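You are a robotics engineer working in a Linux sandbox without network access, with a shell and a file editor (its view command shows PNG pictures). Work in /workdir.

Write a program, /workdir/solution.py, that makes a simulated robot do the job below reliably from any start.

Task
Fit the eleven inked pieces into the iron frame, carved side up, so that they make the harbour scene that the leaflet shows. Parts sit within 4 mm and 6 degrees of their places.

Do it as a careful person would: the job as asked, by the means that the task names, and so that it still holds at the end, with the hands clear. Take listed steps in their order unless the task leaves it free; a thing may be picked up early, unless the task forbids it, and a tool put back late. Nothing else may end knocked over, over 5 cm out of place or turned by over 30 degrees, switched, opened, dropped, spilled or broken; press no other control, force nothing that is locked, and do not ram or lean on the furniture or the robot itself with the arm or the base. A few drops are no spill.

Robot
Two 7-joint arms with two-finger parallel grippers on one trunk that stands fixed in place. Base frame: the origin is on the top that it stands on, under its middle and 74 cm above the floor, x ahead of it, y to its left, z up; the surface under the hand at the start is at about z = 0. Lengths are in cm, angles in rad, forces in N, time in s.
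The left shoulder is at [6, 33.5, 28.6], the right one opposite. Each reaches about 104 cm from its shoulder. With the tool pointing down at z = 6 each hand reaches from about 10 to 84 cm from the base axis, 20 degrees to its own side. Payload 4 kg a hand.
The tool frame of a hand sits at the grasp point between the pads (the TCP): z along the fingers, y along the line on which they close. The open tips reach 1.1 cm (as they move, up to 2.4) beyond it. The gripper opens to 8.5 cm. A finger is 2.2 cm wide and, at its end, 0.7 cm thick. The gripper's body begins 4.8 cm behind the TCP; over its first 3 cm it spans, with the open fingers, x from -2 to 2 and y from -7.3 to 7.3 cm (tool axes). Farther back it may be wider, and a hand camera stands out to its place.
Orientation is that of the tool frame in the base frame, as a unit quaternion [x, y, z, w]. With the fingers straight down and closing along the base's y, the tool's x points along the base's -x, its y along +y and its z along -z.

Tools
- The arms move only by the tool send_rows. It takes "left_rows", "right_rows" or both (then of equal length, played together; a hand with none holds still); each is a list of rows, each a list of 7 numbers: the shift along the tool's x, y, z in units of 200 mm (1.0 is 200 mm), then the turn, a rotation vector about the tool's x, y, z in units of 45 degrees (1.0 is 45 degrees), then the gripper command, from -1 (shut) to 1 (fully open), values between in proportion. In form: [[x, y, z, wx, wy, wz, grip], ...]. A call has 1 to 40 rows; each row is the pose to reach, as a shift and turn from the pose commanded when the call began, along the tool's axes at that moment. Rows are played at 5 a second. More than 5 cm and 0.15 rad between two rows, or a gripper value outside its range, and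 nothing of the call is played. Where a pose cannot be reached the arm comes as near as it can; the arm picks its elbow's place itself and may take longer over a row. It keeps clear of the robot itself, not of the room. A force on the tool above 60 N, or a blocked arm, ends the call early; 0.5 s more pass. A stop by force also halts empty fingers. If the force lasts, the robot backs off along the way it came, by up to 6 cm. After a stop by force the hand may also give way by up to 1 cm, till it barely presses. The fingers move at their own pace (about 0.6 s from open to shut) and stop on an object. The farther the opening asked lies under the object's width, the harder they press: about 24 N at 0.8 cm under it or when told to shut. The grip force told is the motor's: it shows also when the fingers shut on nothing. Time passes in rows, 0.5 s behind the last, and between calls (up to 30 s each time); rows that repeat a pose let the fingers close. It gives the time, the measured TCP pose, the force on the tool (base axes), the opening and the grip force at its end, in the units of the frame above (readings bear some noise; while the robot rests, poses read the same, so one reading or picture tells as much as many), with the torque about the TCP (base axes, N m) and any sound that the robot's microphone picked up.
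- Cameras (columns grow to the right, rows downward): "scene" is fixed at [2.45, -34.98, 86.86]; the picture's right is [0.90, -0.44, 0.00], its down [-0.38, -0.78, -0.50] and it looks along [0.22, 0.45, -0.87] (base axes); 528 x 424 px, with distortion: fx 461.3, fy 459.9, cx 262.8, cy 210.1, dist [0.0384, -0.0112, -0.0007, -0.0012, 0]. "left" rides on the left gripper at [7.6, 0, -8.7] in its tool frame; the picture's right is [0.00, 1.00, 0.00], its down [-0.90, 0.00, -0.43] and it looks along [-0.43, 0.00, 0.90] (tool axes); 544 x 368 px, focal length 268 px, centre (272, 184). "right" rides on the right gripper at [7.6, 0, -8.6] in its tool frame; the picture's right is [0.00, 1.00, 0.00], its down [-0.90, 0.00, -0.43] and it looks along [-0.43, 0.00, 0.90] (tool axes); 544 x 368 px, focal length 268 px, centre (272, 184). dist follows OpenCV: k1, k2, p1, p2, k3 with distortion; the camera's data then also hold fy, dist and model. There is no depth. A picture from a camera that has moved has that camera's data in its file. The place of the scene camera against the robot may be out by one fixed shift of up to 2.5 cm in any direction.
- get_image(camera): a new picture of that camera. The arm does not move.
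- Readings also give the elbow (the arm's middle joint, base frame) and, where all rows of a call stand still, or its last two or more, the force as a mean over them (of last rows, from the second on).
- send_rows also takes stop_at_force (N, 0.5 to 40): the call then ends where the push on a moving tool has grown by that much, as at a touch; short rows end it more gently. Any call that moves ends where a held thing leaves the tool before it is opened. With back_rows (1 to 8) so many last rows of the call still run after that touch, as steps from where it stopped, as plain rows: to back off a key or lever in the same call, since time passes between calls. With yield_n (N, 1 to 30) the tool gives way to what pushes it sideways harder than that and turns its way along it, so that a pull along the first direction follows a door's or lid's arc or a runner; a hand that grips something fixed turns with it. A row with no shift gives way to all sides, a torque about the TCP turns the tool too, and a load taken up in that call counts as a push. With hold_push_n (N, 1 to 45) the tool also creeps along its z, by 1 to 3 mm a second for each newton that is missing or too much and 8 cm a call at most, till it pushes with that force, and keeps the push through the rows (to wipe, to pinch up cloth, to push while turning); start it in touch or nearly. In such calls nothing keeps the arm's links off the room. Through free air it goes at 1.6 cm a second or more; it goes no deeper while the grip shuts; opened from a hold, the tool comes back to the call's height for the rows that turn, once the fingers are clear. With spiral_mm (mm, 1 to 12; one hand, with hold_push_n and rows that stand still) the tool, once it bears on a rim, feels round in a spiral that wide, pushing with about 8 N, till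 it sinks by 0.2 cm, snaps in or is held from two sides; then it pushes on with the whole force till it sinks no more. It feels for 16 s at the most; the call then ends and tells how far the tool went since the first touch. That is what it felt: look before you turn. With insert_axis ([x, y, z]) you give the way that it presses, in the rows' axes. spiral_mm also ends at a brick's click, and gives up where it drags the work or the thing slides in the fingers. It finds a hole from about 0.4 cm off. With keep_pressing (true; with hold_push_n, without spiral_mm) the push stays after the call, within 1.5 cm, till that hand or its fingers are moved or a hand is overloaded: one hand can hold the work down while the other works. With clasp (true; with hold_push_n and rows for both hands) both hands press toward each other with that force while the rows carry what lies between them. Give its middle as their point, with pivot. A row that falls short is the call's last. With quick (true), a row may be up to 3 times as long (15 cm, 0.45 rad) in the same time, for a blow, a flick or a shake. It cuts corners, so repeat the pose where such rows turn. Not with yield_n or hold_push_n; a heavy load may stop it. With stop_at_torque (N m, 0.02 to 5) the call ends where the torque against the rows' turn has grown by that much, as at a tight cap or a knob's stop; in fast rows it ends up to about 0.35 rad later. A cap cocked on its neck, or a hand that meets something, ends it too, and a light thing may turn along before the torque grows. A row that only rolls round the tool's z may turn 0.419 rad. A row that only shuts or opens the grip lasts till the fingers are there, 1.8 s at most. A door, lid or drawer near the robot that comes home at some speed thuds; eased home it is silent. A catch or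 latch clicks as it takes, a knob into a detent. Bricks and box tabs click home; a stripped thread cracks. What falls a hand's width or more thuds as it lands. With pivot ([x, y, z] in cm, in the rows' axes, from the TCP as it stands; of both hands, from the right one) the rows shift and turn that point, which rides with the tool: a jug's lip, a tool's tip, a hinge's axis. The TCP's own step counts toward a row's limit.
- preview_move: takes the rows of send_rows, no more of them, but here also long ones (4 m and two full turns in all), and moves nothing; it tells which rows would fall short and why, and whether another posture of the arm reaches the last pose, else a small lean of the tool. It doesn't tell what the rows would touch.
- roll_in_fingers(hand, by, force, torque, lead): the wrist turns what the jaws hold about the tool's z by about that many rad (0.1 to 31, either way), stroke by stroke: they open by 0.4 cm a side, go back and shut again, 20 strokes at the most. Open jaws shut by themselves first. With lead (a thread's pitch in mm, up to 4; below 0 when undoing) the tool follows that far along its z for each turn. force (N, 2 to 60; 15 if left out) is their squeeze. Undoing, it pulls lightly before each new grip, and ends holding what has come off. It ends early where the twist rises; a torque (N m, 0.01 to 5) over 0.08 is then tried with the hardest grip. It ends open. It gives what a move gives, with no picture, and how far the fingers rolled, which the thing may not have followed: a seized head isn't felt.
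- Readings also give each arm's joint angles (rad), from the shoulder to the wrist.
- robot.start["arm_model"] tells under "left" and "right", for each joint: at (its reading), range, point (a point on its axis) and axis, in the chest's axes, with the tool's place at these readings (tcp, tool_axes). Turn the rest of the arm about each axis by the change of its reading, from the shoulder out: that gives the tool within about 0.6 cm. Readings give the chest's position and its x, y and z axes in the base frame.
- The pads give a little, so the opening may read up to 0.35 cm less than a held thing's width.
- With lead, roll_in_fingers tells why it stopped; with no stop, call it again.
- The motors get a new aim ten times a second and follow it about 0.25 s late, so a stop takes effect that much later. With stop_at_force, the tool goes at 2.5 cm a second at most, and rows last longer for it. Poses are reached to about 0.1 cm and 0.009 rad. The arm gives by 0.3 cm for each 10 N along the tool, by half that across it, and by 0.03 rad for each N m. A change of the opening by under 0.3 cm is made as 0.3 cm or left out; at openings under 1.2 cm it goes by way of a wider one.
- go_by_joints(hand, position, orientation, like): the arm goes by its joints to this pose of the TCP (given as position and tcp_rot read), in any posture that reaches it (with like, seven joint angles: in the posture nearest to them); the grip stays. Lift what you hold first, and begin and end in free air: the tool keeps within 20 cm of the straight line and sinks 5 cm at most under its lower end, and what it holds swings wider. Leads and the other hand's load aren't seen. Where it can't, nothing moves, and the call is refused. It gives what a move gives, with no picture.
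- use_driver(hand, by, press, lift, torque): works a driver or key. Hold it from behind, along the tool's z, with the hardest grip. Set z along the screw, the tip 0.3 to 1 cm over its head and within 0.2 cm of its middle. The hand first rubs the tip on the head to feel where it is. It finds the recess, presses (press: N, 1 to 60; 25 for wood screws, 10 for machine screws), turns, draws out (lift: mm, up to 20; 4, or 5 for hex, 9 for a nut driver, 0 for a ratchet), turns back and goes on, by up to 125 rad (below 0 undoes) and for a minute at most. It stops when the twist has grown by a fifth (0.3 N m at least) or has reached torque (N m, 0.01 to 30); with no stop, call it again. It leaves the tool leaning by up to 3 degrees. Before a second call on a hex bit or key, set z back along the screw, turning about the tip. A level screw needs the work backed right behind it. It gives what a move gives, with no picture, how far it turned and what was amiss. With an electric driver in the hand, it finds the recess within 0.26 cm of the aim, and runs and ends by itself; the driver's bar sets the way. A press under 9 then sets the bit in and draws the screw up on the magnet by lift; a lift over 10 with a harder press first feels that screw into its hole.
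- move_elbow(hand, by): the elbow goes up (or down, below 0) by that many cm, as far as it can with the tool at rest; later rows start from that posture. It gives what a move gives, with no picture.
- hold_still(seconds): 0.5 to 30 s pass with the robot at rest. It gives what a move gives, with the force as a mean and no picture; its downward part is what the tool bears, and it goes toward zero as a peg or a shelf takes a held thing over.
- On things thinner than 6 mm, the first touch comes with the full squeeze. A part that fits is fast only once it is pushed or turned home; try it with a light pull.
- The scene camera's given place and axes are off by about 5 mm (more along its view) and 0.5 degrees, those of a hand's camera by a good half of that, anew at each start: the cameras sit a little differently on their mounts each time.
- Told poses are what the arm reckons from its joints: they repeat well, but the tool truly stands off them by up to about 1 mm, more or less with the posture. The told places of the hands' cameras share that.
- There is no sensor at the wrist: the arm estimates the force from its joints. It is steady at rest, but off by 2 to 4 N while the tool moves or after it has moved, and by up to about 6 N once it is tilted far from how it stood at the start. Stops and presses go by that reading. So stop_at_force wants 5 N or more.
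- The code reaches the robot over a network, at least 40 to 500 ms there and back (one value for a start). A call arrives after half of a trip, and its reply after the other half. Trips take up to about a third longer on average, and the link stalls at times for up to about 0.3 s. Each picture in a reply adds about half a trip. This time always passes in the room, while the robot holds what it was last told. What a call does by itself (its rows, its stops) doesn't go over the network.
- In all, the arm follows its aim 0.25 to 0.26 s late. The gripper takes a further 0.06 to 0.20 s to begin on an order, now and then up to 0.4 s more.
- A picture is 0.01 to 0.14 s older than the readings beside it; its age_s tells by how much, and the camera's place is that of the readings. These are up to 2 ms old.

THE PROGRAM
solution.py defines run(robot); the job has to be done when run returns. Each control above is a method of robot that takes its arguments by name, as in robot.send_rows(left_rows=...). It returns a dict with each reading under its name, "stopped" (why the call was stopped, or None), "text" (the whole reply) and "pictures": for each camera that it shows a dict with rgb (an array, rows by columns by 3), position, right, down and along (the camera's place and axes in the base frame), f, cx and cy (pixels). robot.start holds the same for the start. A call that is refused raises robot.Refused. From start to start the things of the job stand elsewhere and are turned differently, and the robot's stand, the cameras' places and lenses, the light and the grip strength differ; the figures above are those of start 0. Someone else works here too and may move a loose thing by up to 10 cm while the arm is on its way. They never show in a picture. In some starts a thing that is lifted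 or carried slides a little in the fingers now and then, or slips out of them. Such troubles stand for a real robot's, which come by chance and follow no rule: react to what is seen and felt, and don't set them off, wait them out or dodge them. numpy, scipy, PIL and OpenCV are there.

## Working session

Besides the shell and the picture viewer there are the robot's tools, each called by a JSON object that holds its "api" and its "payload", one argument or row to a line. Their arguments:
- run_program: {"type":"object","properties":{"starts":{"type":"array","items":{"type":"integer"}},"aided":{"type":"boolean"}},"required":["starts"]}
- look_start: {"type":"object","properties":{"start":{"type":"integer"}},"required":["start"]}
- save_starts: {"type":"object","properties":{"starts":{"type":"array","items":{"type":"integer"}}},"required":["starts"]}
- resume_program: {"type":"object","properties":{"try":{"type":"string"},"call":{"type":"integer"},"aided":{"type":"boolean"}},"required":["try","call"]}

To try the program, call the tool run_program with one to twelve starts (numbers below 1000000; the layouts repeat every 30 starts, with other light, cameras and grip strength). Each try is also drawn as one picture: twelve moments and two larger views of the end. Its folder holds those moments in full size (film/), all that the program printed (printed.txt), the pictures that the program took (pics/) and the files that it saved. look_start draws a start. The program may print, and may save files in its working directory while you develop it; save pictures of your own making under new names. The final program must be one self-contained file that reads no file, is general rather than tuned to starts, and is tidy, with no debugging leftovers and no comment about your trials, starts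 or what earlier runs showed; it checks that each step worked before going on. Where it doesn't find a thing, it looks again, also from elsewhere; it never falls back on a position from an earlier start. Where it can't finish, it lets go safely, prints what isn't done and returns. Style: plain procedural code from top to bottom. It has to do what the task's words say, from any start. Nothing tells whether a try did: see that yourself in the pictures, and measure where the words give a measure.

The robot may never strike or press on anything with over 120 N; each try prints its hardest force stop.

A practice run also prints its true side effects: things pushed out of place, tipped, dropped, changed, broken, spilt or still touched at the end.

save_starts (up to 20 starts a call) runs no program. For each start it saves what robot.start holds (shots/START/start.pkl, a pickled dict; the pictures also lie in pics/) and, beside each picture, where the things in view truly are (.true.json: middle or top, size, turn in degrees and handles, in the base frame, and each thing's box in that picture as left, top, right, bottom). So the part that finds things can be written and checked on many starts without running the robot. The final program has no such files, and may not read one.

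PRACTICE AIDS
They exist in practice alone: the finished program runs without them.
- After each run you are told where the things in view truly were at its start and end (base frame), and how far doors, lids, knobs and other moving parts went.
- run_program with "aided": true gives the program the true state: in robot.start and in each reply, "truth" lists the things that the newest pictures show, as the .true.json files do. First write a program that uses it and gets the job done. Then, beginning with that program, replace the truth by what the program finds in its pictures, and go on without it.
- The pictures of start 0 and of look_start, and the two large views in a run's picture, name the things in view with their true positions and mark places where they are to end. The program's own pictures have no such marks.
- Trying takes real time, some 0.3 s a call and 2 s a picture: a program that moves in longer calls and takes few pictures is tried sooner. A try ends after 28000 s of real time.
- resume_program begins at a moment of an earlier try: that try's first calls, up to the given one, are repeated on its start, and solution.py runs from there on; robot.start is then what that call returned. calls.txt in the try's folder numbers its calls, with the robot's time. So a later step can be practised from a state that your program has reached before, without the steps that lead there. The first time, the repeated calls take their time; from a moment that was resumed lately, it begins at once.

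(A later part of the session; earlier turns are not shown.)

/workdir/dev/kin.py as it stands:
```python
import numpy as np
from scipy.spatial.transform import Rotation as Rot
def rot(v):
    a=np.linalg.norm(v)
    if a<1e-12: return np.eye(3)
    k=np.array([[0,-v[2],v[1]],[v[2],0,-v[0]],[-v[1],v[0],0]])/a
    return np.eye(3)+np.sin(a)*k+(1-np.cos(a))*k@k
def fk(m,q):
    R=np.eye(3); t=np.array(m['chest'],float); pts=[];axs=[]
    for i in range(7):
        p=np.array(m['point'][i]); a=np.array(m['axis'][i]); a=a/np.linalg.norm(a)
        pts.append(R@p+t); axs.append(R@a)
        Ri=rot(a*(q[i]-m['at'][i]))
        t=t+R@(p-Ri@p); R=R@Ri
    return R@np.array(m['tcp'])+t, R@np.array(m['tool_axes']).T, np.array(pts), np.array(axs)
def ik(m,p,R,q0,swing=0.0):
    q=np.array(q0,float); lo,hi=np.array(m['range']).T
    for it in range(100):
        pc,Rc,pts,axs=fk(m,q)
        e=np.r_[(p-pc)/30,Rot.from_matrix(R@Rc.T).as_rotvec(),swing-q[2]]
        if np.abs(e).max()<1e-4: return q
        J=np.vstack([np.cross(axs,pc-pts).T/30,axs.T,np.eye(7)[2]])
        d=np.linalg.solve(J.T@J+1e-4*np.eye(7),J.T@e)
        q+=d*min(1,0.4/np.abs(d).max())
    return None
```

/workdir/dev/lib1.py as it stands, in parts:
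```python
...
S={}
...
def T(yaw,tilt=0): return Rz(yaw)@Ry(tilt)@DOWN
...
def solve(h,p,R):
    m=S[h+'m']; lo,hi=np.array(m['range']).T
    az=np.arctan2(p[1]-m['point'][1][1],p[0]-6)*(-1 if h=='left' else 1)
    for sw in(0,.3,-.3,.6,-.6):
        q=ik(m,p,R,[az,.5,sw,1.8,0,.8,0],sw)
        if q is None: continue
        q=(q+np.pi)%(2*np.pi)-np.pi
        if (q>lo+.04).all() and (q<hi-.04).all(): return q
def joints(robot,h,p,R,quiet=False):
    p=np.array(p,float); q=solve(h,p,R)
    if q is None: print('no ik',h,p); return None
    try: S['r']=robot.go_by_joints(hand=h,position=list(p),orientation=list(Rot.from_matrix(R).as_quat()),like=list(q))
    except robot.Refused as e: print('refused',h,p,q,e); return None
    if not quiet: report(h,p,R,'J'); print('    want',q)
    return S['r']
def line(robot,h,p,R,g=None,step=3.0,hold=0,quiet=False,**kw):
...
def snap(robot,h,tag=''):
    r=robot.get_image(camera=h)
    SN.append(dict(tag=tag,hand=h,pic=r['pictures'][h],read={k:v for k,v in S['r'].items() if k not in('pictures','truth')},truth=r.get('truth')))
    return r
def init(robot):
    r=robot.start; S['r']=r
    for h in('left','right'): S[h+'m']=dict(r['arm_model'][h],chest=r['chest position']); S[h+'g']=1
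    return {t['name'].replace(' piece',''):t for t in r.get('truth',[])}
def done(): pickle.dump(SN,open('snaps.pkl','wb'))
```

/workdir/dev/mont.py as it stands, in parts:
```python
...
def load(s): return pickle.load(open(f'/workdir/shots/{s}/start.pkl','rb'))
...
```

View /workdir/dev/a.png

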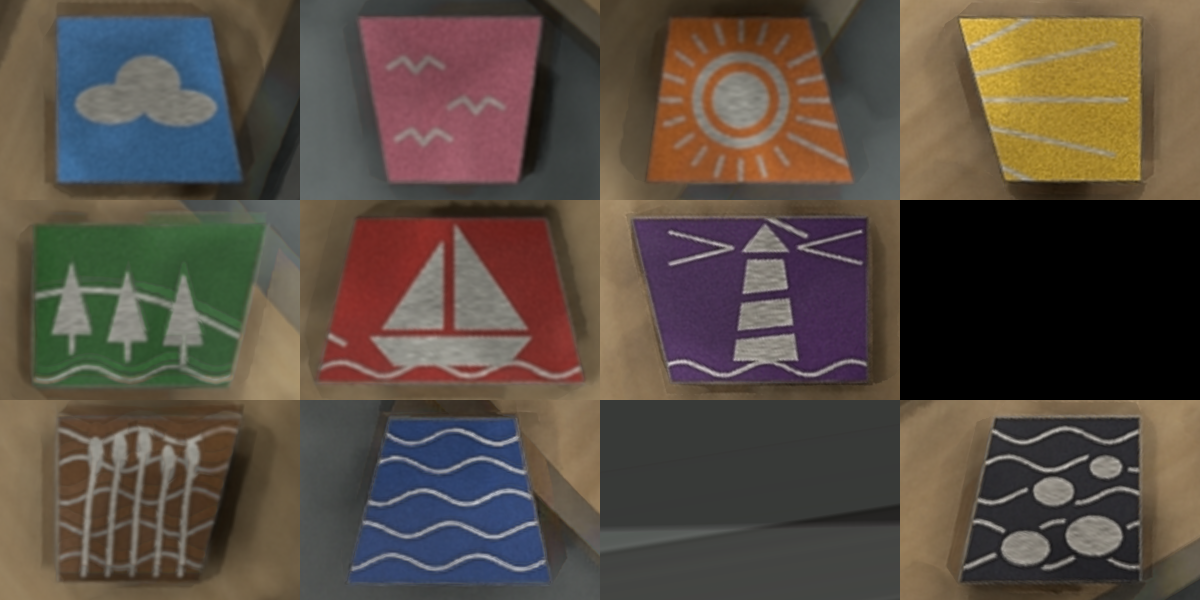

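```bash
cd /workdir; cat dev/kin.py dev/lib1.py - > solution.py <<'E'
def run(robot):
    tr=init(robot)
    try: go(robot,tr)
    finally: done()
def roll(robot,h,a):
    n=int(abs(a)/0.41)+1
    S['r']=robot.send_rows(**{h+'_rows':[[0,0,0,0,0,a*k/n/(np.pi/4),S[h+'g']] for k in range(1,n+1)]})
    print('roll',a,S['r']['t'],S['r'][h+'_joint angles'],S['r']['stopped'])
def go(robot,tr):
    joints(robot,'right',[32,-42,26],T(-90))
    for h,s in(('left',1),('right',-1)):
        ys=[(35,0),(29,14),(35,28),(32,42)]
        if h=='right': ys=ys[::-1]
        for x,y in ys:
            joints(robot,h,[x,s*y,26],T(90*s),quiet=True); r=snap(robot,h,'survey')
            tr.update({t['name'].replace(' piece',''):t for t in r['truth']})
    c=np.array(tr['iron frame']['centre'])
    for h,s,names in(('right',-1,['reed','boat']),('left',1,['fish','hill','wave'])):
        for y in(90,180,270):
            R=T(s*y); p=c-R[:,0]*2; p[2]=15
            if joints(robot,h,p,R,quiet=True): snap(robot,h,'frame')
        p=c+[3,0,0]; p[2]=6
        R=T(s*180)
        if joints(robot,h,p,R):
            line(robot,h,p,R,g=-0.03,hold=3,quiet=True)
            line(robot,h,p-[0,0,4],R,step=0.2,stop_at_force=5)
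            line(robot,h,p+[0,0,5],R,g=1,quiet=True); snap(robot,h,'frame')
            roll(robot,h,1.5); roll(robot,h,-1.5)
        for n in names:
            if n not in tr: continue
            for y in(120,240):
                c2=np.array(tr[n]['centre']); R=T(s*y); p=c2-R[:,0]*3; p[2]=8.5 if n!='boat' else 11
                if solve(h,p,R) is None: continue
                if joints(robot,h,p+[0,0,4],R,quiet=True):
                    line(robot,h,p,R,quiet=True); snap(robot,h,n); line(robot,h,p+[0,0,4],R,quiet=True)
        joints(robot,h,[32,42*s,26],T(90*s))
E
```

```text
(no output)
```

{"api": "run_program", "payload": {
  "starts": [3,5,7,13,19,26],
  "aided": true
}}

```text
start 3: the program ran to its end; ended at 207 s after 81 calls; force stops 0; side effects: none; picture: runs/007_start3/film.png
truly, at the start (base frame, cm): iron frame middle [24.5, 15.7, 1.6], turned 1.0 degrees; reed piece middle [36.2, 2.6, 2.0], turned 106.0 degrees; wave piece middle [52.3, 46.4, 1.8], turned 46.0 degrees; fish piece middle [29.8, -21.0, 1.7], turned -5.0 degrees; pebble piece middle [40.7, 21.4, 2.0], turned 113.0 degrees; hill piece middle [28.2, 40.9, 2.0], turned 6.0 degrees; boat piece middle [45.9, -18.7, 2.0], turned -166.0 degrees; tower piece middle [48.7, 34.2, 2.0], turned -83.0 degrees; cloud piece middle [47.6, 7.0, 2.0], turned 35.0 degrees; gull piece middle [26.0, 31.6, 2.0], turned -42.0 degrees; ray piece middle [40.0, 37.8, 2.0], turned 42.0 degrees; puzzle block leaflet middle [64.3, 15.1, 13.3], turned -89.0 degrees; puzzle work board middle [37.7, 13.9, 0.5], turned -90.0 degrees; yellow t-shirt middle [47.2, -34.7, 3.5], its own corners (two of the hem, then the upper outer ends) [[39.5, -35.4, 0.5], [46.7, -34.5, 0.6],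 [52.3, -44.8, 0.5], [41.8, -27.2, 0.5]], the middle of its top edge [55.8, -37.1, 0.9], 21% lying open; washing tub middle [47.0, -36.0, 4.3], turned -90.0 degrees; brown carton left bottom flap middle [50.8, -24.0, 71.8], turned to 0.0 degrees (shut 90.0, open 0.0)
truly, at the end (base frame, cm): iron frame middle [24.5, 15.7, 1.6], turned 1.0 degrees; reed piece middle [36.2, 2.6, 2.0], turned 106.0 degrees; wave piece middle [52.3, 46.4, 1.8], turned 46.0 degrees; fish piece middle [29.8, -21.0, 1.7], turned -5.0 degrees; pebble piece middle [40.7, 21.4, 2.0], turned 113.0 degrees; hill piece middle [28.2, 40.9, 2.0], turned 6.0 degrees; boat piece middle [45.9, -18.7, 2.0], turned -166.0 degrees; tower piece middle [48.7, 34.2, 2.0], turned -83.0 degrees; cloud piece middle [47.6, 7.0, 2.0], turned 35.0 degrees; gull piece middle [26.0, 31.6, 2.0], turned -42.0 degrees; sun piece middle [11.8, -3.0, 1.1], turned 120.0 degrees; ray piece middle [40.0, 37.8, 2.0], turned 42.0 degrees; yellow t-shirt middle [47.2, -34.7, 3.5], its own corners (two of the hem, then the upper outer ends) [[39.5, -35.4, 0.5], [46.7, -34.5, 0.6], [52.3, -44.8, 0.5], [41.8, -27.2, 0.5]], the middle of its top edge [55.8, -37.1, 0.9], 21% lying open; washing tub middle [47.0, -36.0, 4.3], turned -90.0 degrees; puzzle work board middle [37.7, 13.9, 0.5], turned -90.0 degrees
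truly, parts that move: brown carton left bottom flap turns from 90 (shut) to 0 (open) degrees: 0 at the start, 0 to 0 on the way, 0 at the end
J right [ 32. -42.  26.] err [-0.07 -0.03  0.01] [-0.24 -0.08 -0.08] None 2.7 [-0.405, -0.019, -0.066, 2.04, 0.002, 1.119, 1.908] 8.51 [2.1, 0.3, -0.9]
    want [-0.339 -0.019 -0.     2.04   0.     1.12   1.91 ]
J right [27.5 15.7  6. ] err [0.01 0.01 0.04] [ 0.11  0.   -0.11] None 50.2 [1.143, 0.792, -0.014, 1.515, 0.014, 0.833, -1.164] 8.51 [0.0, -0.8, -0.9]
    want [ 1.153  0.793 -0.     1.517  0.     0.832 -1.153]
L right [27.5 15.7  2. ] err [0.01 0.   1.53] [ 0.    0.   -0.11] stopped in row 16 (right hand): the force on the tool changed by as much as was asked; the commanded pose now lies on the row's line, as far along as the tool got 56.0 [1.147, 0.834, -0.012, 1.529, 0.012, 0.778, -1.164] 4.16 [0.5, -1.1, 0.0]
roll 1.5 60.1 [1.728, 0.96, 1.122, 1.497, -0.887, 1.255, -1.984] None
roll -1.5 62.0 [1.143, 0.717, -0.016, 1.477, 0.014, 0.948, -1.152] None
J right [ 32. -42.  26.] err [ 0.02  0.   -0.04] [ 0.08 -0.08  0.16] None 113.9 [-0.284, -0.019, 0.056, 2.042, -0.002, 1.119, 1.913] 8.51 [-0.5, 0.3, -1.1]
    want [-0.339 -0.019 -0.     2.04   0.     1.12   1.91 ]
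J left [27.5 15.7  6. ] err [ 0.03  0.05 -0.02] [0.11 0.34 0.23] None 137.2 [0.649, 0.436, -0.024, 2.382, 0.026, 0.328, -0.7] 8.51 [0.4, 0.9, -0.5]
    want [ 0.673  0.433 -0.     2.386  0.     0.323 -0.674]
L left [27.5 15.7  2. ] err [-0.03 -0.05  1.55] [-0.11 -0.11  0.  ] stopped in row 16 (left hand): the force on the tool changed by as much as was asked; the commanded pose now lies on the row's line, as far along as the tool got 142.9 [0.663, 0.517, -0.014, 2.407, 0.031, 0.216, -0.705] 4.16 [-0.8, -0.3, 1.0]
roll 1.5 147.2 [-0.176, 0.576, -1.168, 2.3, 0.805, 0.773, -0.068] None
roll -1.5 149.1 [0.641, 0.279, -0.038, 2.33, 0.021, 0.531, -0.7] None
J left [32. 42. 26.] err [-0.06 -0.04  0.02] [-0.24 -0.08  0.16] None 206.7 [-0.417, -0.017, -0.075, 2.039, -0.005, 1.121, 1.911] 8.48 [0.2, -0.6, 0.3]
    want [-0.337 -0.019 -0.     2.041  0.     1.12   1.908]

start 5: the program ran to its end; ended at 170 s after 77 calls; force stops 0; side effects: none; picture: runs/007_start5/film.png
truly, at the start (base frame, cm): iron frame middle [29.6, 8.8, 1.6], turned -90.0 degrees; reed piece middle [36.5, -9.0, 2.0], turned 157.0 degrees; wave piece middle [36.6, 45.5, 1.1], turned -103.0 degrees; fish piece middle [18.4, -19.8, 2.0], turned 37.0 degrees; pebble piece middle [43.4, 13.0, 2.0], turned 146.0 degrees; hill piece middle [22.7, 35.8, 2.0], turned 6.0 degrees; boat piece middle [43.8, -20.0, 2.0], turned 43.0 degrees; tower piece middle [31.2, 30.8, 2.0], turned 79.0 degrees; cloud piece middle [42.8, 1.6, 2.0], turned -157.0 degrees; gull piece middle [20.8, 26.8, 2.0], turned -8.0 degrees; sun piece middle [14.2, 3.6, 1.1], turned 43.0 degrees; ray piece middle [42.2, 35.9, 2.0], turned 86.0 degrees; puzzle block leaflet middle [58.5, 11.8, 13.3], turned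 -90.0 degrees; puzzle work board middle [32.1, 8.8, 0.5], turned -90.0 degrees; yellow t-shirt middle [42.3, -39.7, 3.5], its own corners (two of the hem, then the upper outer ends) [[34.5, -40.4, 0.5], [41.7, -39.4, 0.6], [47.3, -49.8, 0.5], [36.9, -32.1, 0.5]], the middle of its top edge [50.8, -42.1, 0.9], 21% lying open; washing tub middle [42.0, -41.0, 4.3], turned -90.0 degrees
truly, at the end (base frame, cm): iron frame middle [29.6, 8.8, 1.6], turned -90.0 degrees; wave piece middle [36.6, 45.5, 1.1], turned -103.0 degrees; fish piece middle [18.4, -19.8, 2.0], turned 37.0 degrees; pebble piece middle [43.4, 13.0, 2.0], turned 146.0 degrees; hill piece middle [22.7, 35.8, 2.0], turned 6.0 degrees; tower piece middle [31.2, 30.8, 2.0], turned 79.0 degrees; gull piece middle [20.8, 26.8, 2.0], turned -8.0 degrees; sun piece middle [14.2, 3.6, 1.1], turned 43.0 degrees; ray piece middle [42.2, 35.9, 2.0], turned 86.0 degrees; yellow t-shirt middle [42.3, -39.7, 3.5], its own corners (two of the hem, then the upper outer ends) [[34.5, -40.4, 0.5], [41.7, -39.4, 0.6], [47.3, -49.8, 0.5], [36.9, -32.1, 0.5]], the middle of its top edge [50.8, -42.1, 0.9], 21% lying open; washing tub middle [42.0, -41.0, 4.3], turned -90.0 degrees; puzzle work board middle [32.1, 8.8, 0.5], turned -90.0 degrees; puzzle block leaflet middle [58.5, 11.8, 13.3], turned -90.0 degrees
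J right [ 32. -42.  26.] err [-0.05 -0.03 -0.04] [ 0.32  0.   -0.  ] None 2.7 [-0.421, -0.016, -0.073, 2.039, -0.007, 1.121, 1.92] 8.51 [-1.1, -0.9, -1.2]
    want [-0.338 -0.019 -0.     2.04  -0.     1.12   1.909]
J right [32.6  8.8  6. ] err [ 0.   -0.02  0.05] [-0.34 -0.   -0.11] None 40.5 [0.998, 0.731, -0.007, 1.655, 0.01, 0.759, -1.012] 8.51 [0.6, -0.3, -0.1]
    want [ 1.001  0.73  -0.     1.66  -0.     0.752 -1.001]
L right [32.6  8.8  2. ] err [0.   0.06 1.54] [0.11 0.   0.23] stopped in row 15 (right hand): the force on the tool changed by as much as was asked; the commanded pose now lies on the row's line, as far along as the tool got 45.4 [0.997, 0.775, -0.007, 1.672, 0.009, 0.693, -1.005] 4.16 [0.7, 1.1, 1.1]
roll 1.5 48.5 [1.63, 0.902, 1.134, 1.644, -0.876, 1.185, -1.782] None
roll -1.5 50.3 [0.99, 0.649, -0.017, 1.62, 0.014, 0.871, -1.011] None
J right [ 32. -42.  26.] err [ 0.01 -0.01  0.05] [-0.08 -0.24 -0.08] None 95.7 [-0.305, -0.023, 0.033, 2.044, 0.002, 1.117, 1.906] 8.51 [0.7, 1.9, -1.4]
    want [-0.338 -0.019 -0.     2.04  -0.     1.12   1.909]
J left [32.6  8.8  6. ] err [ 0.    0.   -0.03] [0.11 0.11 0.11] None 116.1 [0.731, 0.536, -0.003, 2.124, 0.005, 0.487, -0.742] 8.51 [-0.1, 1.5, 2.5]
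    want [ 0.734  0.534 -0.     2.126 -0.     0.482 -0.734]
L left [32.6  8.8  2. ] err [-0.03  0.    1.48] [-0.   -0.11  0.23] stopped in row 15 (left hand): the force on the tool changed by as much as was asked; the commanded pose now lies on the row's line, as far along as the tool got 121.0 [0.735, 0.597, -0.002, 2.143, 0.003, 0.4, -0.742] 4.2 [0.3, 0.2, 2.6]
roll 1.5 123.8 [-0.016, 0.731, -1.131, 2.049, 0.85, 0.934, -0.082] None
roll -1.5 125.4 [0.726, 0.419, -0.009, 2.075, 0.003, 0.649, -0.744] None
J left [32. 42. 26.] err [ 0.05 -0.01  0.03] [-0.   -0.16 -0.16] None 170.1 [-0.398, -0.017, -0.058, 2.039, -0.002, 1.119, 1.911] 8.51 [-0.6, 0.9, 0.0]
    want [-0.338 -0.019 -0.     2.04   0.     1.12   1.909]

start 7: the program ran to its end; ended at 184 s after 77 calls; force stops 0; side effects: none; picture: runs/007_start7/film.png
truly, at the start (base frame, cm): iron frame middle [26.9, 6.0, 1.6], turned -4.0 degrees; reed piece middle [42.3, 7.8, 2.0], turned -151.0 degrees; wave piece middle [47.0, 33.4, 2.0], turned 166.0 degrees; fish piece middle [25.4, -27.0, 2.0], turned 91.0 degrees; pebble piece middle [32.9, 22.0, 2.0], turned -104.0 degrees; hill piece middle [20.7, 27.6, 2.0], turned 31.0 degrees; boat piece middle [33.8, -23.5, 2.0], turned 28.0 degrees; tower piece middle [42.4, 21.6, 2.0], turned -100.0 degrees; cloud piece middle [34.9, -10.6, 2.0], turned 27.0 degrees; gull piece middle [17.0, 19.2, 1.6], turned 156.0 degrees; sun piece middle [19.4, -12.0, 2.0], turned 127.0 degrees; ray piece middle [30.8, 31.9, 2.0], turned 177.0 degrees; puzzle block leaflet middle [58.8, 4.0, 13.3], turned -90.0 degrees; puzzle work board middle [32.3, 5.5, 0.5], turned -92.0 degrees; yellow t-shirt middle [42.3, -44.7, 3.5], its own corners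 (two of the hem, then the upper outer ends) [[34.5, -45.4, 0.5], [41.7, -44.4, 0.6], [47.4, -54.8, 0.5], [36.9, -37.1, 0.5]], the middle of its top edge [50.8, -47.1, 0.9], 21% lying open; washing tub middle [42.0, -46.0, 4.3], turned -90.0 degrees
truly, at the end (base frame, cm): iron frame middle [26.9, 6.0, 1.6], turned -4.0 degrees; reed piece middle [39.6, 0.0, 2.0], turned -152.0 degrees; wave piece middle [47.0, 33.4, 2.0], turned 166.0 degrees; fish piece middle [25.4, -27.0, 2.0], turned 91.0 degrees; pebble piece middle [32.9, 22.0, 2.0], turned -104.0 degrees; hill piece middle [20.7, 27.6, 2.0], turned 31.0 degrees; boat piece middle [33.8, -23.5, 2.0], turned 28.0 degrees; tower piece middle [42.4, 21.6, 2.0], turned -100.0 degrees; cloud piece middle [34.9, -10.6, 2.0], turned 27.0 degrees; gull piece middle [17.0, 19.2, 1.6], turned 156.0 degrees; sun piece middle [19.4, -12.0, 2.0], turned 127.0 degrees; ray piece middle [30.8, 31.9, 2.0], turned 177.0 degrees; yellow t-shirt middle [42.3, -44.7, 3.5], its own corners (two of the hem, then the upper outer ends) [[34.5, -45.4, 0.5], [41.7, -44.4, 0.6], [47.4, -54.8, 0.5], [36.9, -37.1, 0.5]], the middle of its top edge [50.8, -47.1, 0.9], 21% lying open; washing tub middle [42.0, -46.0, 4.3], turned -90.0 degrees; puzzle work board middle [32.3, 5.5, 0.5], turned -92.0 degrees
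J right [ 32. -42.  26.] err [ 0.   -0.06 -0.01] [-0.08 -0.24 -0.  ] None 3.8 [-0.44, -0.019, -0.098, 2.04, -0.003, 1.115, 1.915] 8.51 [0.3, -1.6, -0.7]
    want [-0.338 -0.019 -0.     2.04  -0.     1.12   1.909]
J right [29.9  6.   6. ] err [-0.01  0.03 -0.02] [-0.23 -0.   -0.23] None 45.3 [1.019, 0.672, -0.002, 1.794, 0.005, 0.677, -1.028] 8.51 [0.3, -1.1, 0.0]
    want [ 1.018  0.671 -0.     1.798  0.     0.673 -1.019]
L right [29.9  6.   2. ] err [ 0.05 -0.01  1.52] [-0.11 -0.    0.11] stopped in row 16 (right hand): the force on the tool changed by as much as was asked; the commanded pose now lies on the row's line, as far along as the tool got 50.6 [1.018, 0.721, -0.002, 1.81, 0.005, 0.614, -1.021] 4.16 [0.2, -0.6, 2.5]
roll 1.5 54.2 [1.698, 0.836, 1.14, 1.785, -0.853, 1.107, -1.756] None
roll -1.5 55.9 [1.016, 0.579, -0.005, 1.756, 0.01, 0.805, -1.021] None
J right [ 32. -42.  26.] err [-0.07  0.01 -0.03] [ 0.24 -0.24 -0.  ] None 103.8 [-0.218, -0.024, 0.122, 2.047, -0.002, 1.117, 1.911] 8.51 [2.1, 0.3, 1.8]
    want [-0.338 -0.019 -0.     2.04  -0.     1.12   1.909]
J left [29.9  6.   6. ] err [0.03 0.   0.02] [0.11 0.34 0.11] None 125.6 [0.845, 0.536, 0.007, 2.117, -0.01, 0.492, -0.833] 8.51 [0.7, -0.3, 1.8]
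    want [ 0.842  0.535 -0.     2.123 -0.     0.483 -0.842]
L left [29.9  6.   2. ] err [-0.01  0.03  1.53] [-0.11 -0.23 -0.23] stopped in row 15 (left hand): the force on the tool changed by as much as was asked; the commanded pose now lies on the row's line, as far along as the tool got 130.9 [0.852, 0.595, 0.009, 2.145, -0.007, 0.396, -0.833] 4.16 [0.3, 0.5, 1.8]
roll 1.5 134.5 [0.105, 0.723, -1.115, 2.047, 0.838, 0.927, -0.192] None
roll -1.5 136.2 [0.857, 0.417, 0.023, 2.075, -0.021, 0.649, -0.831] None
J left [32. 42. 26.] err [-0.04  0.01 -0.02] [ 0.16 -0.   -0.16] None 183.7 [-0.379, -0.019, -0.042, 2.04, 0.002, 1.119, 1.909] 8.48 [0.7, -1.1, 0.8]
    want [-0.338 -0.019 -0.     2.041 -0.     1.12   1.909]

start 13: the program ran to its end; ended at 170 s after 71 calls; force stops 0; side effects: none; picture: runs/007_start13/film.png
truly, at the start (base frame, cm): iron frame middle [25.0, -1.0, 1.6], turned -90.0 degrees; reed piece middle [27.5, -17.5, 2.0], turned -82.0 degrees; wave piece middle [41.2, 33.8, 1.8], turned 11.0 degrees; fish piece middle [14.8, -27.3, 2.0], turned 143.0 degrees; pebble piece middle [39.0, 6.4, 2.0], turned -48.0 degrees; hill piece middle [16.1, 24.6, 2.0], turned 131.0 degrees; boat piece middle [39.2, -30.3, 2.0], turned -81.0 degrees; tower piece middle [37.0, 15.5, 2.0], turned -98.0 degrees; cloud piece middle [37.0, -17.5, 2.0], turned -6.0 degrees; gull piece middle [6.7, 17.4, 1.1], turned -89.0 degrees; sun piece middle [10.3, 3.5, 1.1], turned -85.0 degrees; ray piece middle [27.2, 29.8, 2.0], turned 43.0 degrees; puzzle block leaflet middle [53.8, -1.0, 13.3], turned -90.0 degrees; yellow t-shirt middle [37.3, -49.7, 3.5], its own corners (two of the hem, then the upper outer ends) [[29.5, -50.4, 0.5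], [36.7, -49.4, 0.6], [42.4, -59.8, 0.5], [31.9, -42.1, 0.5]], the middle of its top edge [45.8, -52.1, 0.9], 21% lying open; puzzle work board middle [27.5, -1.0, 0.5], turned -90.0 degrees; washing tub middle [37.0, -51.0, 4.3], turned -90.0 degrees
truly, at the end (base frame, cm): iron frame middle [25.0, -1.0, 1.6], turned -90.0 degrees; reed piece middle [27.5, -17.5, 2.0], turned -82.0 degrees; wave piece middle [41.2, 33.8, 1.8], turned 11.0 degrees; fish piece middle [14.8, -27.3, 2.0], turned 143.0 degrees; pebble piece middle [39.0, 6.4, 2.0], turned -48.0 degrees; hill piece middle [16.1, 24.6, 2.0], turned 131.0 degrees; boat piece middle [39.2, -30.3, 2.0], turned -81.0 degrees; tower piece middle [37.0, 15.5, 2.0], turned -98.0 degrees; cloud piece middle [37.0, -17.5, 2.0], turned -6.0 degrees; gull piece middle [6.7, 17.4, 1.1], turned -89.0 degrees; sun piece middle [10.3, 3.5, 1.1], turned -85.0 degrees; ray piece middle [27.2, 29.8, 2.0], turned 43.0 degrees; yellow t-shirt middle [37.3, -49.7, 3.5], its own corners (two of the hem, then the upper outer ends) [[29.5, -50.4, 0.5], [36.7, -49.4, 0.6], [42.4, -59.8, 0.5], [31.9, -42.1, 0.5]], the middle of its top edge [45.8, -52.1, 0.9], 21% lying open; washing tub middle [37.0, -51.0, 4.3], turned -90.0 degrees
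J right [ 32. -42.  26.] err [0.   0.02 0.03] [ 0.24 -0.08  0.16] None 13.5 [-0.19, -0.023, 0.15, 2.044, -0.002, 1.121, 1.913] 8.52 [0.8, -0.2, -0.2]
    want [-0.338 -0.019 -0.     2.04   0.     1.12   1.909]
J right [28. -1.  6.] err [ 0.   -0.01 -0.07] [-0.23 -0.   -0.  ] None 53.7 [0.955, 0.574, -0.014, 2.032, 0.017, 0.539, -0.984] 8.52 [0.9, 0.7, 1.0]
    want [ 0.965  0.572 -0.     2.033  0.     0.537 -0.965]
L right [28. -1.  2.] err [-0.01  0.    1.54] [ 0.23  0.   -0.  ] stopped in row 15 (right hand): the force on the tool changed by as much as was asked; the commanded pose now lies on the row's line, as far along as the tool got 58.7 [0.953, 0.628, -0.014, 2.051, 0.016, 0.459, -0.979] 4.16 [-0.3, 1.7, 2.1]
roll 1.5 61.9 [1.717, 0.705, 1.14, 2.011, -0.794, 0.965, -1.667] None
roll -1.5 63.6 [0.953, 0.466, -0.016, 1.984, 0.014, 0.691, -0.976] None
J right [ 32. -42.  26.] err [-0.03 -0.01  0.01] [0.   0.   0.08] None 110.5 [-0.346, -0.019, -0.007, 2.04, 0.0, 1.121, 1.911] 8.48 [1.6, 0.2, 1.3]
    want [-0.338 -0.019 -0.     2.04   0.     1.12   1.909]
J left [28. -1.  6.] err [ 0.02  0.04 -0.05] [0.23 0.23 0.  ] None 132.1 [0.981, 0.597, -0.014, 1.974, 0.014, 0.574, -1.005] 8.52 [-2.4, -0.8, 1.6]
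    want [ 0.993  0.594 -0.     1.979  0.     0.568 -0.993]
L left [28. -1.  2.] err [ 0.   -0.02  1.52] [-0.23 -0.11  0.11] stopped in row 16 (left hand): the force on the tool changed by as much as was asked; the commanded pose now lies on the row's line, as far along as the tool got 137.3 [0.986, 0.649, -0.01, 1.995, 0.014, 0.494, -1.007] 4.2 [-0.2, -0.7, -0.2]
roll 1.5 140.3 [0.29, 0.819, -1.134, 1.908, 0.885, 1.028, -0.321] None
roll -1.5 141.9 [0.993, 0.492, -0.005, 1.932, 0.009, 0.719, -1.011] None
refused left [ 13.3   -24.702  12.5  ] [ 1.443  0.801  0.     1.246  0.     1.094 -0.395] it found no way there; nothing moved
refused left [ 13.3   -29.898  12.5  ] [ 1.453  0.927  0.     0.981  0.     1.234 -2.5  ] it found no way there; nothing moved
J left [32. 42. 26.] err [-0.02  0.    0.03] [ 0.16 -0.    0.16] None 170.2 [-0.332, -0.019, 0.005, 2.04, 0.002, 1.121, 1.904] 8.52 [-0.4, 0.5, 0.0]
    want [-0.338 -0.018 -0.     2.04   0.     1.12   1.909]

start 19: the program ran to its end; ended at 157 s after 71 calls; force stops 0; side effects: none; picture: runs/007_start19/film.png
truly, at the start (base frame, cm): iron frame middle [30.0, 9.0, 1.6], turned -90.0 degrees; reed piece middle [32.5, -7.5, 2.0], turned -82.0 degrees; wave piece middle [42.9, 46.5, 1.1], turned 132.0 degrees; fish piece middle [13.0, -23.9, 1.1], turned 118.0 degrees; pebble piece middle [43.6, 29.1, 2.0], turned 80.0 degrees; hill piece middle [20.5, 29.5, 2.0], turned 102.0 degrees; boat piece middle [33.8, -22.6, 2.0], turned -90.0 degrees; tower piece middle [44.6, 5.1, 2.0], turned -176.0 degrees; cloud piece middle [44.3, -13.6, 2.0], turned 106.0 degrees; gull piece middle [14.1, 17.9, 1.1], turned 70.0 degrees; sun piece middle [11.6, -6.4, 1.1], turned -89.0 degrees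; ray piece middle [30.6, 43.7, 1.8], turned 41.0 degrees; puzzle block leaflet middle [58.8, 9.0, 13.3], turned -90.0 degrees; yellow t-shirt middle [42.2, -39.7, 3.5], its own corners (two of the hem, then the upper outer ends) [[34.5, -40.4, 0.5], [41.7, -39.5, 0.6], [47.3, -49.8, 0.5], [36.8, -32.2, 0.5]], the middle of its top edge [50.8, -42.1, 0.9], 21% lying open; washing tub middle [42.0, -41.0, 4.3], turned -90.0 degrees; puzzle work board middle [32.5, 9.0, 0.5], turned -90.0 degrees
truly, at the end (base frame, cm): iron frame middle [30.0, 9.0, 1.6], turned -90.0 degrees; reed piece middle [32.5, -7.5, 2.0], turned -82.0 degrees; wave piece middle [42.9, 46.5, 1.1], turned 132.0 degrees; fish piece middle [13.0, -23.9, 1.1], turned 118.0 degrees; pebble piece middle [43.6, 29.1, 2.0], turned 80.0 degrees; hill piece middle [20.5, 29.5, 2.0], turned 102.0 degrees; boat piece middle [33.8, -22.6, 2.0], turned -90.0 degrees; tower piece middle [44.6, 5.1, 2.0], turned -176.0 degrees; cloud piece middle [44.3, -13.6, 2.0], turned 106.0 degrees; gull piece middle [14.1, 17.9, 1.1], turned 70.0 degrees; sun piece middle [11.6, -6.4, 1.1], turned -89.0 degrees; ray piece middle [30.6, 43.7, 1.8], turned 41.0 degrees; yellow t-shirt middle [42.2, -39.7, 3.5], its own corners (two of the hem, then the upper outer ends) [[34.5, -40.4, 0.5], [41.7, -39.5, 0.6], [47.3, -49.8, 0.5], [36.8, -32.2, 0.5]], the middle of its top edge [50.8, -42.1, 0.9], 21% lying open; washing tub middle [42.0, -41.0, 4.3], turned -90.0 degrees; puzzle work board middle [32.5, 9.0, 0.5], turned -90.0 degrees
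J right [ 32. -42.  26.] err [-0.06  0.    0.07] [ 0.   -0.16  0.16] None 3.1 [-0.459, -0.021, -0.117, 2.04, -0.003, 1.119, 1.918] 8.51 [2.5, -0.3, -0.1]
    want [-0.339 -0.019 -0.     2.041  0.     1.12   1.909]
J right [33.  9.  6.] err [ 0.02 -0.04 -0.02] [-0.    0.23 -0.  ] None 42.8 [0.998, 0.738, 0.005, 1.644, -0.009, 0.761, -0.988] 8.51 [1.0, 0.4, 0.3]
    want [ 0.997  0.737 -0.     1.645  0.     0.759 -0.997]
L right [33.  9.  2.] err [-0.06  0.07  1.56] [-0.23 -0.11 -0.  ] stopped in row 16 (right hand): the force on the tool changed by as much as was asked; the commanded pose now lies on the row's line, as far along as the tool got 48.0 [1.007, 0.782, 0.01, 1.655, -0.007, 0.707, -0.995] 4.06 [1.8, -1.1, 0.3]
roll 1.5 51.0 [1.625, 0.916, 1.147, 1.628, -0.887, 1.203, -1.778] None
roll -1.5 52.9 [0.99, 0.654, -0.005, 1.607, 0.0, 0.876, -0.991] None
J right [ 32. -42.  26.] err [-0.03  0.02 -0.01] [ 0.   -0.16  0.16] None 99.3 [-0.201, -0.026, 0.138, 2.047, 0.002, 1.117, 1.909] 8.51 [1.1, -0.7, -0.1]
    want [-0.339 -0.019 -0.     2.041  0.     1.12   1.909]
J left [33.  9.  6.] err [0.02 0.05 0.  ] [ 0.    0.34 -0.11] None 120.1 [0.709, 0.538, -0.014, 2.117, 0.009, 0.49, -0.726] 8.51 [-0.3, -1.7, -0.5]
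    want [ 0.723  0.536 -0.     2.121  0.     0.484 -0.723]
L left [33.  9.  2.] err [ 0.01 -0.02  1.56] [-0.   -0.23 -0.11] stopped in row 15 (left hand): the force on the tool changed by as much as was asked; the commanded pose now lies on the row's line, as far along as the tool got 125.1 [0.721, 0.597, -0.005, 2.138, 0.012, 0.403, -0.735] 4.16 [-0.6, -0.4, 0.7]
roll 1.5 128.2 [-0.028, 0.735, -1.134, 2.049, 0.859, 0.935, -0.084] None
roll -1.5 129.8 [0.716, 0.419, -0.01, 2.073, 0.005, 0.646, -0.74] None
refused left [ 11.5   -21.302  12.5  ] [ 1.467  0.725  0.     1.403 -0.     1.013 -0.42 ] it found no way there; nothing moved
refused left [ 11.5   -26.498  12.5  ] [ 1.476  0.838  0.     1.169 -0.     1.134 -2.524] it found no way there; nothing moved
J left [32. 42. 26.] err [ 0.01 -0.05  0.02] [-0.   -0.16  0.32] None 157.1 [-0.398, -0.019, -0.059, 2.04, -0.002, 1.119, 1.904] 8.51 [0.0, -0.6, -0.5]
    want [-0.338 -0.018 -0.     2.041 -0.     1.119  1.909]

start 26: the program ran to its end; ended at 191 s after 77 calls; force stops 0; side effects: none; picture: runs/007_start26/film.png
truly, at the start (base frame, cm): iron frame middle [23.7, 5.6, 1.6], turned -24.0 degrees; reed piece middle [48.3, 2.6, 2.0], turned -83.0 degrees; wave piece middle [50.9, 39.6, 2.0], turned 174.0 degrees; fish piece middle [29.0, -22.2, 2.0], turned -164.0 degrees; pebble piece middle [39.3, 22.6, 2.0], turned -40.0 degrees; hill piece middle [22.8, 36.7, 1.8], turned 158.0 degrees; boat piece middle [47.7, -15.9, 2.0], turned -72.0 degrees; tower piece middle [47.0, 25.5, 2.0], turned -98.0 degrees; cloud piece middle [49.0, -7.4, 2.0], turned -75.0 degrees; gull piece middle [21.8, 21.7, 1.6], turned 150.0 degrees; sun piece middle [13.0, -10.3, 1.1], turned -68.0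 degrees; ray piece middle [39.0, 41.6, 2.0], turned -157.0 degrees; puzzle block leaflet middle [63.3, 8.0, 13.3], turned -90.0 degrees; puzzle work board middle [37.5, 9.0, 0.5], turned -90.0 degrees; yellow t-shirt middle [47.3, -39.7, 3.5], its own corners (two of the hem, then the upper outer ends) [[39.5, -40.4, 0.5], [46.7, -39.4, 0.6], [52.3, -49.8, 0.5], [41.9, -32.1, 0.5]], the middle of its top edge [55.8, -42.1, 0.9], 21% lying open; washing tub middle [47.0, -41.0, 4.3], turned -90.0 degrees
truly, at the end (base frame, cm): iron frame middle [23.7, 5.6, 1.6], turned -24.0 degrees; reed piece middle [48.3, 2.6, 2.0], turned -83.0 degrees; wave piece middle [50.9, 39.6, 2.0], turned 174.0 degrees; fish piece middle [29.0, -22.2, 2.0], turned -164.0 degrees; pebble piece middle [39.3, 22.6, 2.0], turned -40.0 degrees; hill piece middle [22.8, 36.7, 1.8], turned 158.0 degrees; boat piece middle [47.7, -15.9, 2.0], turned -72.0 degrees; tower piece middle [47.0, 25.5, 2.0], turned -98.0 degrees; cloud piece middle [49.0, -7.4, 2.0], turned -75.0 degrees; gull piece middle [21.8, 21.7, 1.6], turned 150.0 degrees; sun piece middle [13.0, -10.3, 1.1], turned -68.0 degrees; ray piece middle [39.0, 41.6, 2.0], turned -157.0 degrees; yellow t-shirt middle [47.3, -39.7, 3.5], its own corners (two of the hem, then the upper outer ends) [[39.5, -40.4, 0.5], [46.7, -39.4, 0.6], [52.3, -49.8, 0.5], [41.9, -32.1, 0.5]], the middle of its top edge [55.8, -42.1, 0.9], 21% lying open; washing tub middle [47.0, -41.0, 4.3], turned -90.0 degrees; puzzle work board middle [37.5, 9.0, 0.5], turned -90.0 degrees
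J right [ 32. -42.  26.] err [-0.01  0.03  0.  ] [ 0.    0.   -0.16] None 4.2 [-0.44, -0.016, -0.101, 2.039, 0.0, 1.119, 1.906] 8.52 [0.5, 0.6, 1.6]
    want [-0.338 -0.018 -0.     2.041  0.     1.12   1.909]
J right [26.7  5.6  6. ] err [-0.04 -0.02  0.04] [-0.23 -0.   -0.23] None 47.9 [1.079, 0.642, 0.002, 1.864, 0.0, 0.639, -1.079] 8.52 [0.0, 0.8, 0.0]
    want [ 1.076  0.642 -0.     1.866  0.     0.633 -1.076]
L right [26.7  5.6  2. ] err [0.02 0.05 1.56] [0.11 0.11 0.23] stopped in row 15 (right hand): the force on the tool changed by as much as was asked; the commanded pose now lies on the row's line, as far along as the tool got 53.2 [1.073, 0.693, -0.002, 1.88, -0.003, 0.569, -1.068] 4.08 [-0.2, 0.6, 0.0]
roll 1.5 57.3 [1.785, 0.808, 1.154, 1.852, -0.845, 1.073, -1.798] None
roll -1.5 59.2 [1.08, 0.546, -0.003, 1.826, 0.014, 0.768, -1.094] None
J right [ 32. -42.  26.] err [0.03 0.   0.  ] [ 0.16  0.   -0.08] None 107.9 [-0.325, -0.017, 0.016, 2.039, -0.002, 1.121, 1.909] 8.52 [1.2, -0.1, -0.1]
    want [-0.338 -0.018 -0.     2.041  0.     1.12   1.909]
J left [26.7  5.6  6. ] err [-0.02 -0.01 -0.04] [ 0.23 -0.   -0.11] None 130.4 [0.92, 0.515, -0.005, 2.176, 0.01, 0.452, -0.932] 8.52 [-0.9, -1.5, -1.3]
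    want [ 0.92   0.513 -0.     2.179  0.     0.45  -0.92 ]
L left [26.7  5.6  2. ] err [-0.01  0.04  1.53] [-0.11 -0.11 -0.11] stopped in row 15 (left hand): the force on the tool changed by as much as was asked; the commanded pose now lies on the row's line, as far along as the tool got 135.7 [0.916, 0.578, -0.005, 2.197, 0.009, 0.365, -0.927] 4.2 [-1.2, -2.1, 0.4]
roll 1.5 139.9 [0.154, 0.702, -1.134, 2.103, 0.841, 0.899, -0.291] None
roll -1.5 142.4 [0.899, 0.393, -0.021, 2.128, 0.005, 0.621, -0.925] None
J left [32. 42. 26.] err [-0.01  0.03 -0.02] [ 0.08 -0.08  0.16] None 190.5 [-0.403, -0.019, -0.065, 2.04, 0.0, 1.117, 1.908] 8.52 [-1.7, -1.4, -0.2]
    want [-0.339 -0.019 -0.     2.041 -0.     1.119  1.909]
```

```bash
cd /workdir; ls runs; for d in runs/0{07,08,09,10,11,12}_*; do echo $d; grep -E "^L|roll|refused|no ik" $d/printed.txt | cut -c1-150; done
```

```text
002_start1
004_start0
005_start0
006_start0
007_start13
007_start19
007_start26
007_start3
007_start5
007_start7
runs/007_start13
L right [28. -1.  2.] err [-0.01  0.    1.54] [ 0.23  0.   -0.  ] stopped in row 15 (right hand): the force on the tool changed by as much as was aske
roll 1.5 61.9 [1.717, 0.705, 1.14, 2.011, -0.794, 0.965, -1.667] None
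roll -1.5 63.6 [0.953, 0.466, -0.016, 1.984, 0.014, 0.691, -0.976] None
L left [28. -1.  2.] err [ 0.   -0.02  1.52] [-0.23 -0.11  0.11] stopped in row 16 (left hand): the force on the tool changed by as much as was asked;
roll 1.5 140.3 [0.29, 0.819, -1.134, 1.908, 0.885, 1.028, -0.321] None
roll -1.5 141.9 [0.993, 0.492, -0.005, 1.932, 0.009, 0.719, -1.011] None
refused left [ 13.3   -24.702  12.5  ] [ 1.443  0.801  0.     1.246  0.     1.094 -0.395] it found no way there; nothing moved
refused left [ 13.3   -29.898  12.5  ] [ 1.453  0.927  0.     0.981  0.     1.234 -2.5  ] it found no way there; nothing moved
runs/007_start19
L right [33.  9.  2.] err [-0.06  0.07  1.56] [-0.23 -0.11 -0.  ] stopped in row 16 (right hand): the force on the tool changed by as much as was aske
roll 1.5 51.0 [1.625, 0.916, 1.147, 1.628, -0.887, 1.203, -1.778] None
roll -1.5 52.9 [0.99, 0.654, -0.005, 1.607, 0.0, 0.876, -0.991] None
L left [33.  9.  2.] err [ 0.01 -0.02  1.56] [-0.   -0.23 -0.11] stopped in row 15 (left hand): the force on the tool changed by as much as was asked;
roll 1.5 128.2 [-0.028, 0.735, -1.134, 2.049, 0.859, 0.935, -0.084] None
roll -1.5 129.8 [0.716, 0.419, -0.01, 2.073, 0.005, 0.646, -0.74] None
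refused left [ 11.5   -21.302  12.5  ] [ 1.467  0.725  0.     1.403 -0.     1.013 -0.42 ] it found no way there; nothing moved
refused left [ 11.5   -26.498  12.5  ] [ 1.476  0.838  0.     1.169 -0.     1.134 -2.524] it found no way there; nothing moved
runs/007_start26
L right [26.7  5.6  2. ] err [0.02 0.05 1.56] [0.11 0.11 0.23] stopped in row 15 (right hand): the force on the tool changed by as much as was asked; 
roll 1.5 57.3 [1.785, 0.808, 1.154, 1.852, -0.845, 1.073, -1.798] None
roll -1.5 59.2 [1.08, 0.546, -0.003, 1.826, 0.014, 0.768, -1.094] None
L left [26.7  5.6  2. ] err [-0.01  0.04  1.53] [-0.11 -0.11 -0.11] stopped in row 15 (left hand): the force on the tool changed by as much as was ask
roll 1.5 139.9 [0.154, 0.702, -1.134, 2.103, 0.841, 0.899, -0.291] None
roll -1.5 142.4 [0.899, 0.393, -0.021, 2.128, 0.005, 0.621, -0.925] None
runs/007_start3
L right [27.5 15.7  2. ] err [0.01 0.   1.53] [ 0.    0.   -0.11] stopped in row 16 (right hand): the force on the tool changed by as much as was aske
roll 1.5 60.1 [1.728, 0.96, 1.122, 1.497, -0.887, 1.255, -1.984] None
roll -1.5 62.0 [1.143, 0.717, -0.016, 1.477, 0.014, 0.948, -1.152] None
L left [27.5 15.7  2. ] err [-0.03 -0.05  1.55] [-0.11 -0.11  0.  ] stopped in row 16 (left hand): the force on the tool changed by as much as was ask
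roll 1.5 147.2 [-0.176, 0.576, -1.168, 2.3, 0.805, 0.773, -0.068] None
roll -1.5 149.1 [0.641, 0.279, -0.038, 2.33, 0.021, 0.531, -0.7] None
runs/007_start5
L right [32.6  8.8  2. ] err [0.   0.06 1.54] [0.11 0.   0.23] stopped in row 15 (right hand): the force on the tool changed by as much as was asked; 
roll 1.5 48.5 [1.63, 0.902, 1.134, 1.644, -0.876, 1.185, -1.782] None
roll -1.5 50.3 [0.99, 0.649, -0.017, 1.62, 0.014, 0.871, -1.011] None
L left [32.6  8.8  2. ] err [-0.03  0.    1.48] [-0.   -0.11  0.23] stopped in row 15 (left hand): the force on the tool changed by as much as was ask
roll 1.5 123.8 [-0.016, 0.731, -1.131, 2.049, 0.85, 0.934, -0.082] None
roll -1.5 125.4 [0.726, 0.419, -0.009, 2.075, 0.003, 0.649, -0.744] None
runs/007_start7
L right [29.9  6.   2. ] err [ 0.05 -0.01  1.52] [-0.11 -0.    0.11] stopped in row 16 (right hand): the force on the tool changed by as much as was a
roll 1.5 54.2 [1.698, 0.836, 1.14, 1.785, -0.853, 1.107, -1.756] None
roll -1.5 55.9 [1.016, 0.579, -0.005, 1.756, 0.01, 0.805, -1.021] None
L left [29.9  6.   2. ] err [-0.01  0.03  1.53] [-0.11 -0.23 -0.23] stopped in row 15 (left hand): the force on the tool changed by as much as was ask
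roll 1.5 134.5 [0.105, 0.723, -1.115, 2.047, 0.838, 0.927, -0.192] None
roll -1.5 136.2 [0.857, 0.417, 0.023, 2.075, -0.021, 0.649, -0.831] None
runs/008_*
runs/009_*
runs/010_*
runs/011_*
runs/012_*grep: runs/008_*/printed.txt: No such file or directory
grep: runs/009_*/printed.txt: No such file or directory
grep: runs/010_*/printed.txt: No such file or directory
grep: runs/011_*/printed.txt: No such file or directory
grep: runs/012_*/printed.txt: No such file or directory
```

```bash
cd /workdir
cd dev; python3 - <<'E'
import pickle,cv2,numpy as np
ims=[]
for s in (13,19):
    S=pickle.load(open(f'../runs/007_start{s}/snaps.pkl','rb'))
    ims+=[cv2.resize(x['pic']['rgb'][:,:,::-1],None,fx=.8,fy=.8,interpolation=cv2.INTER_AREA) for x in S if x['tag']=='survey']
cv2.imwrite('a.png',np.vstack([np.hstack(ims[i:i+4]) for i in range(0,16,4)]))
E
```

```text
(no output)
```

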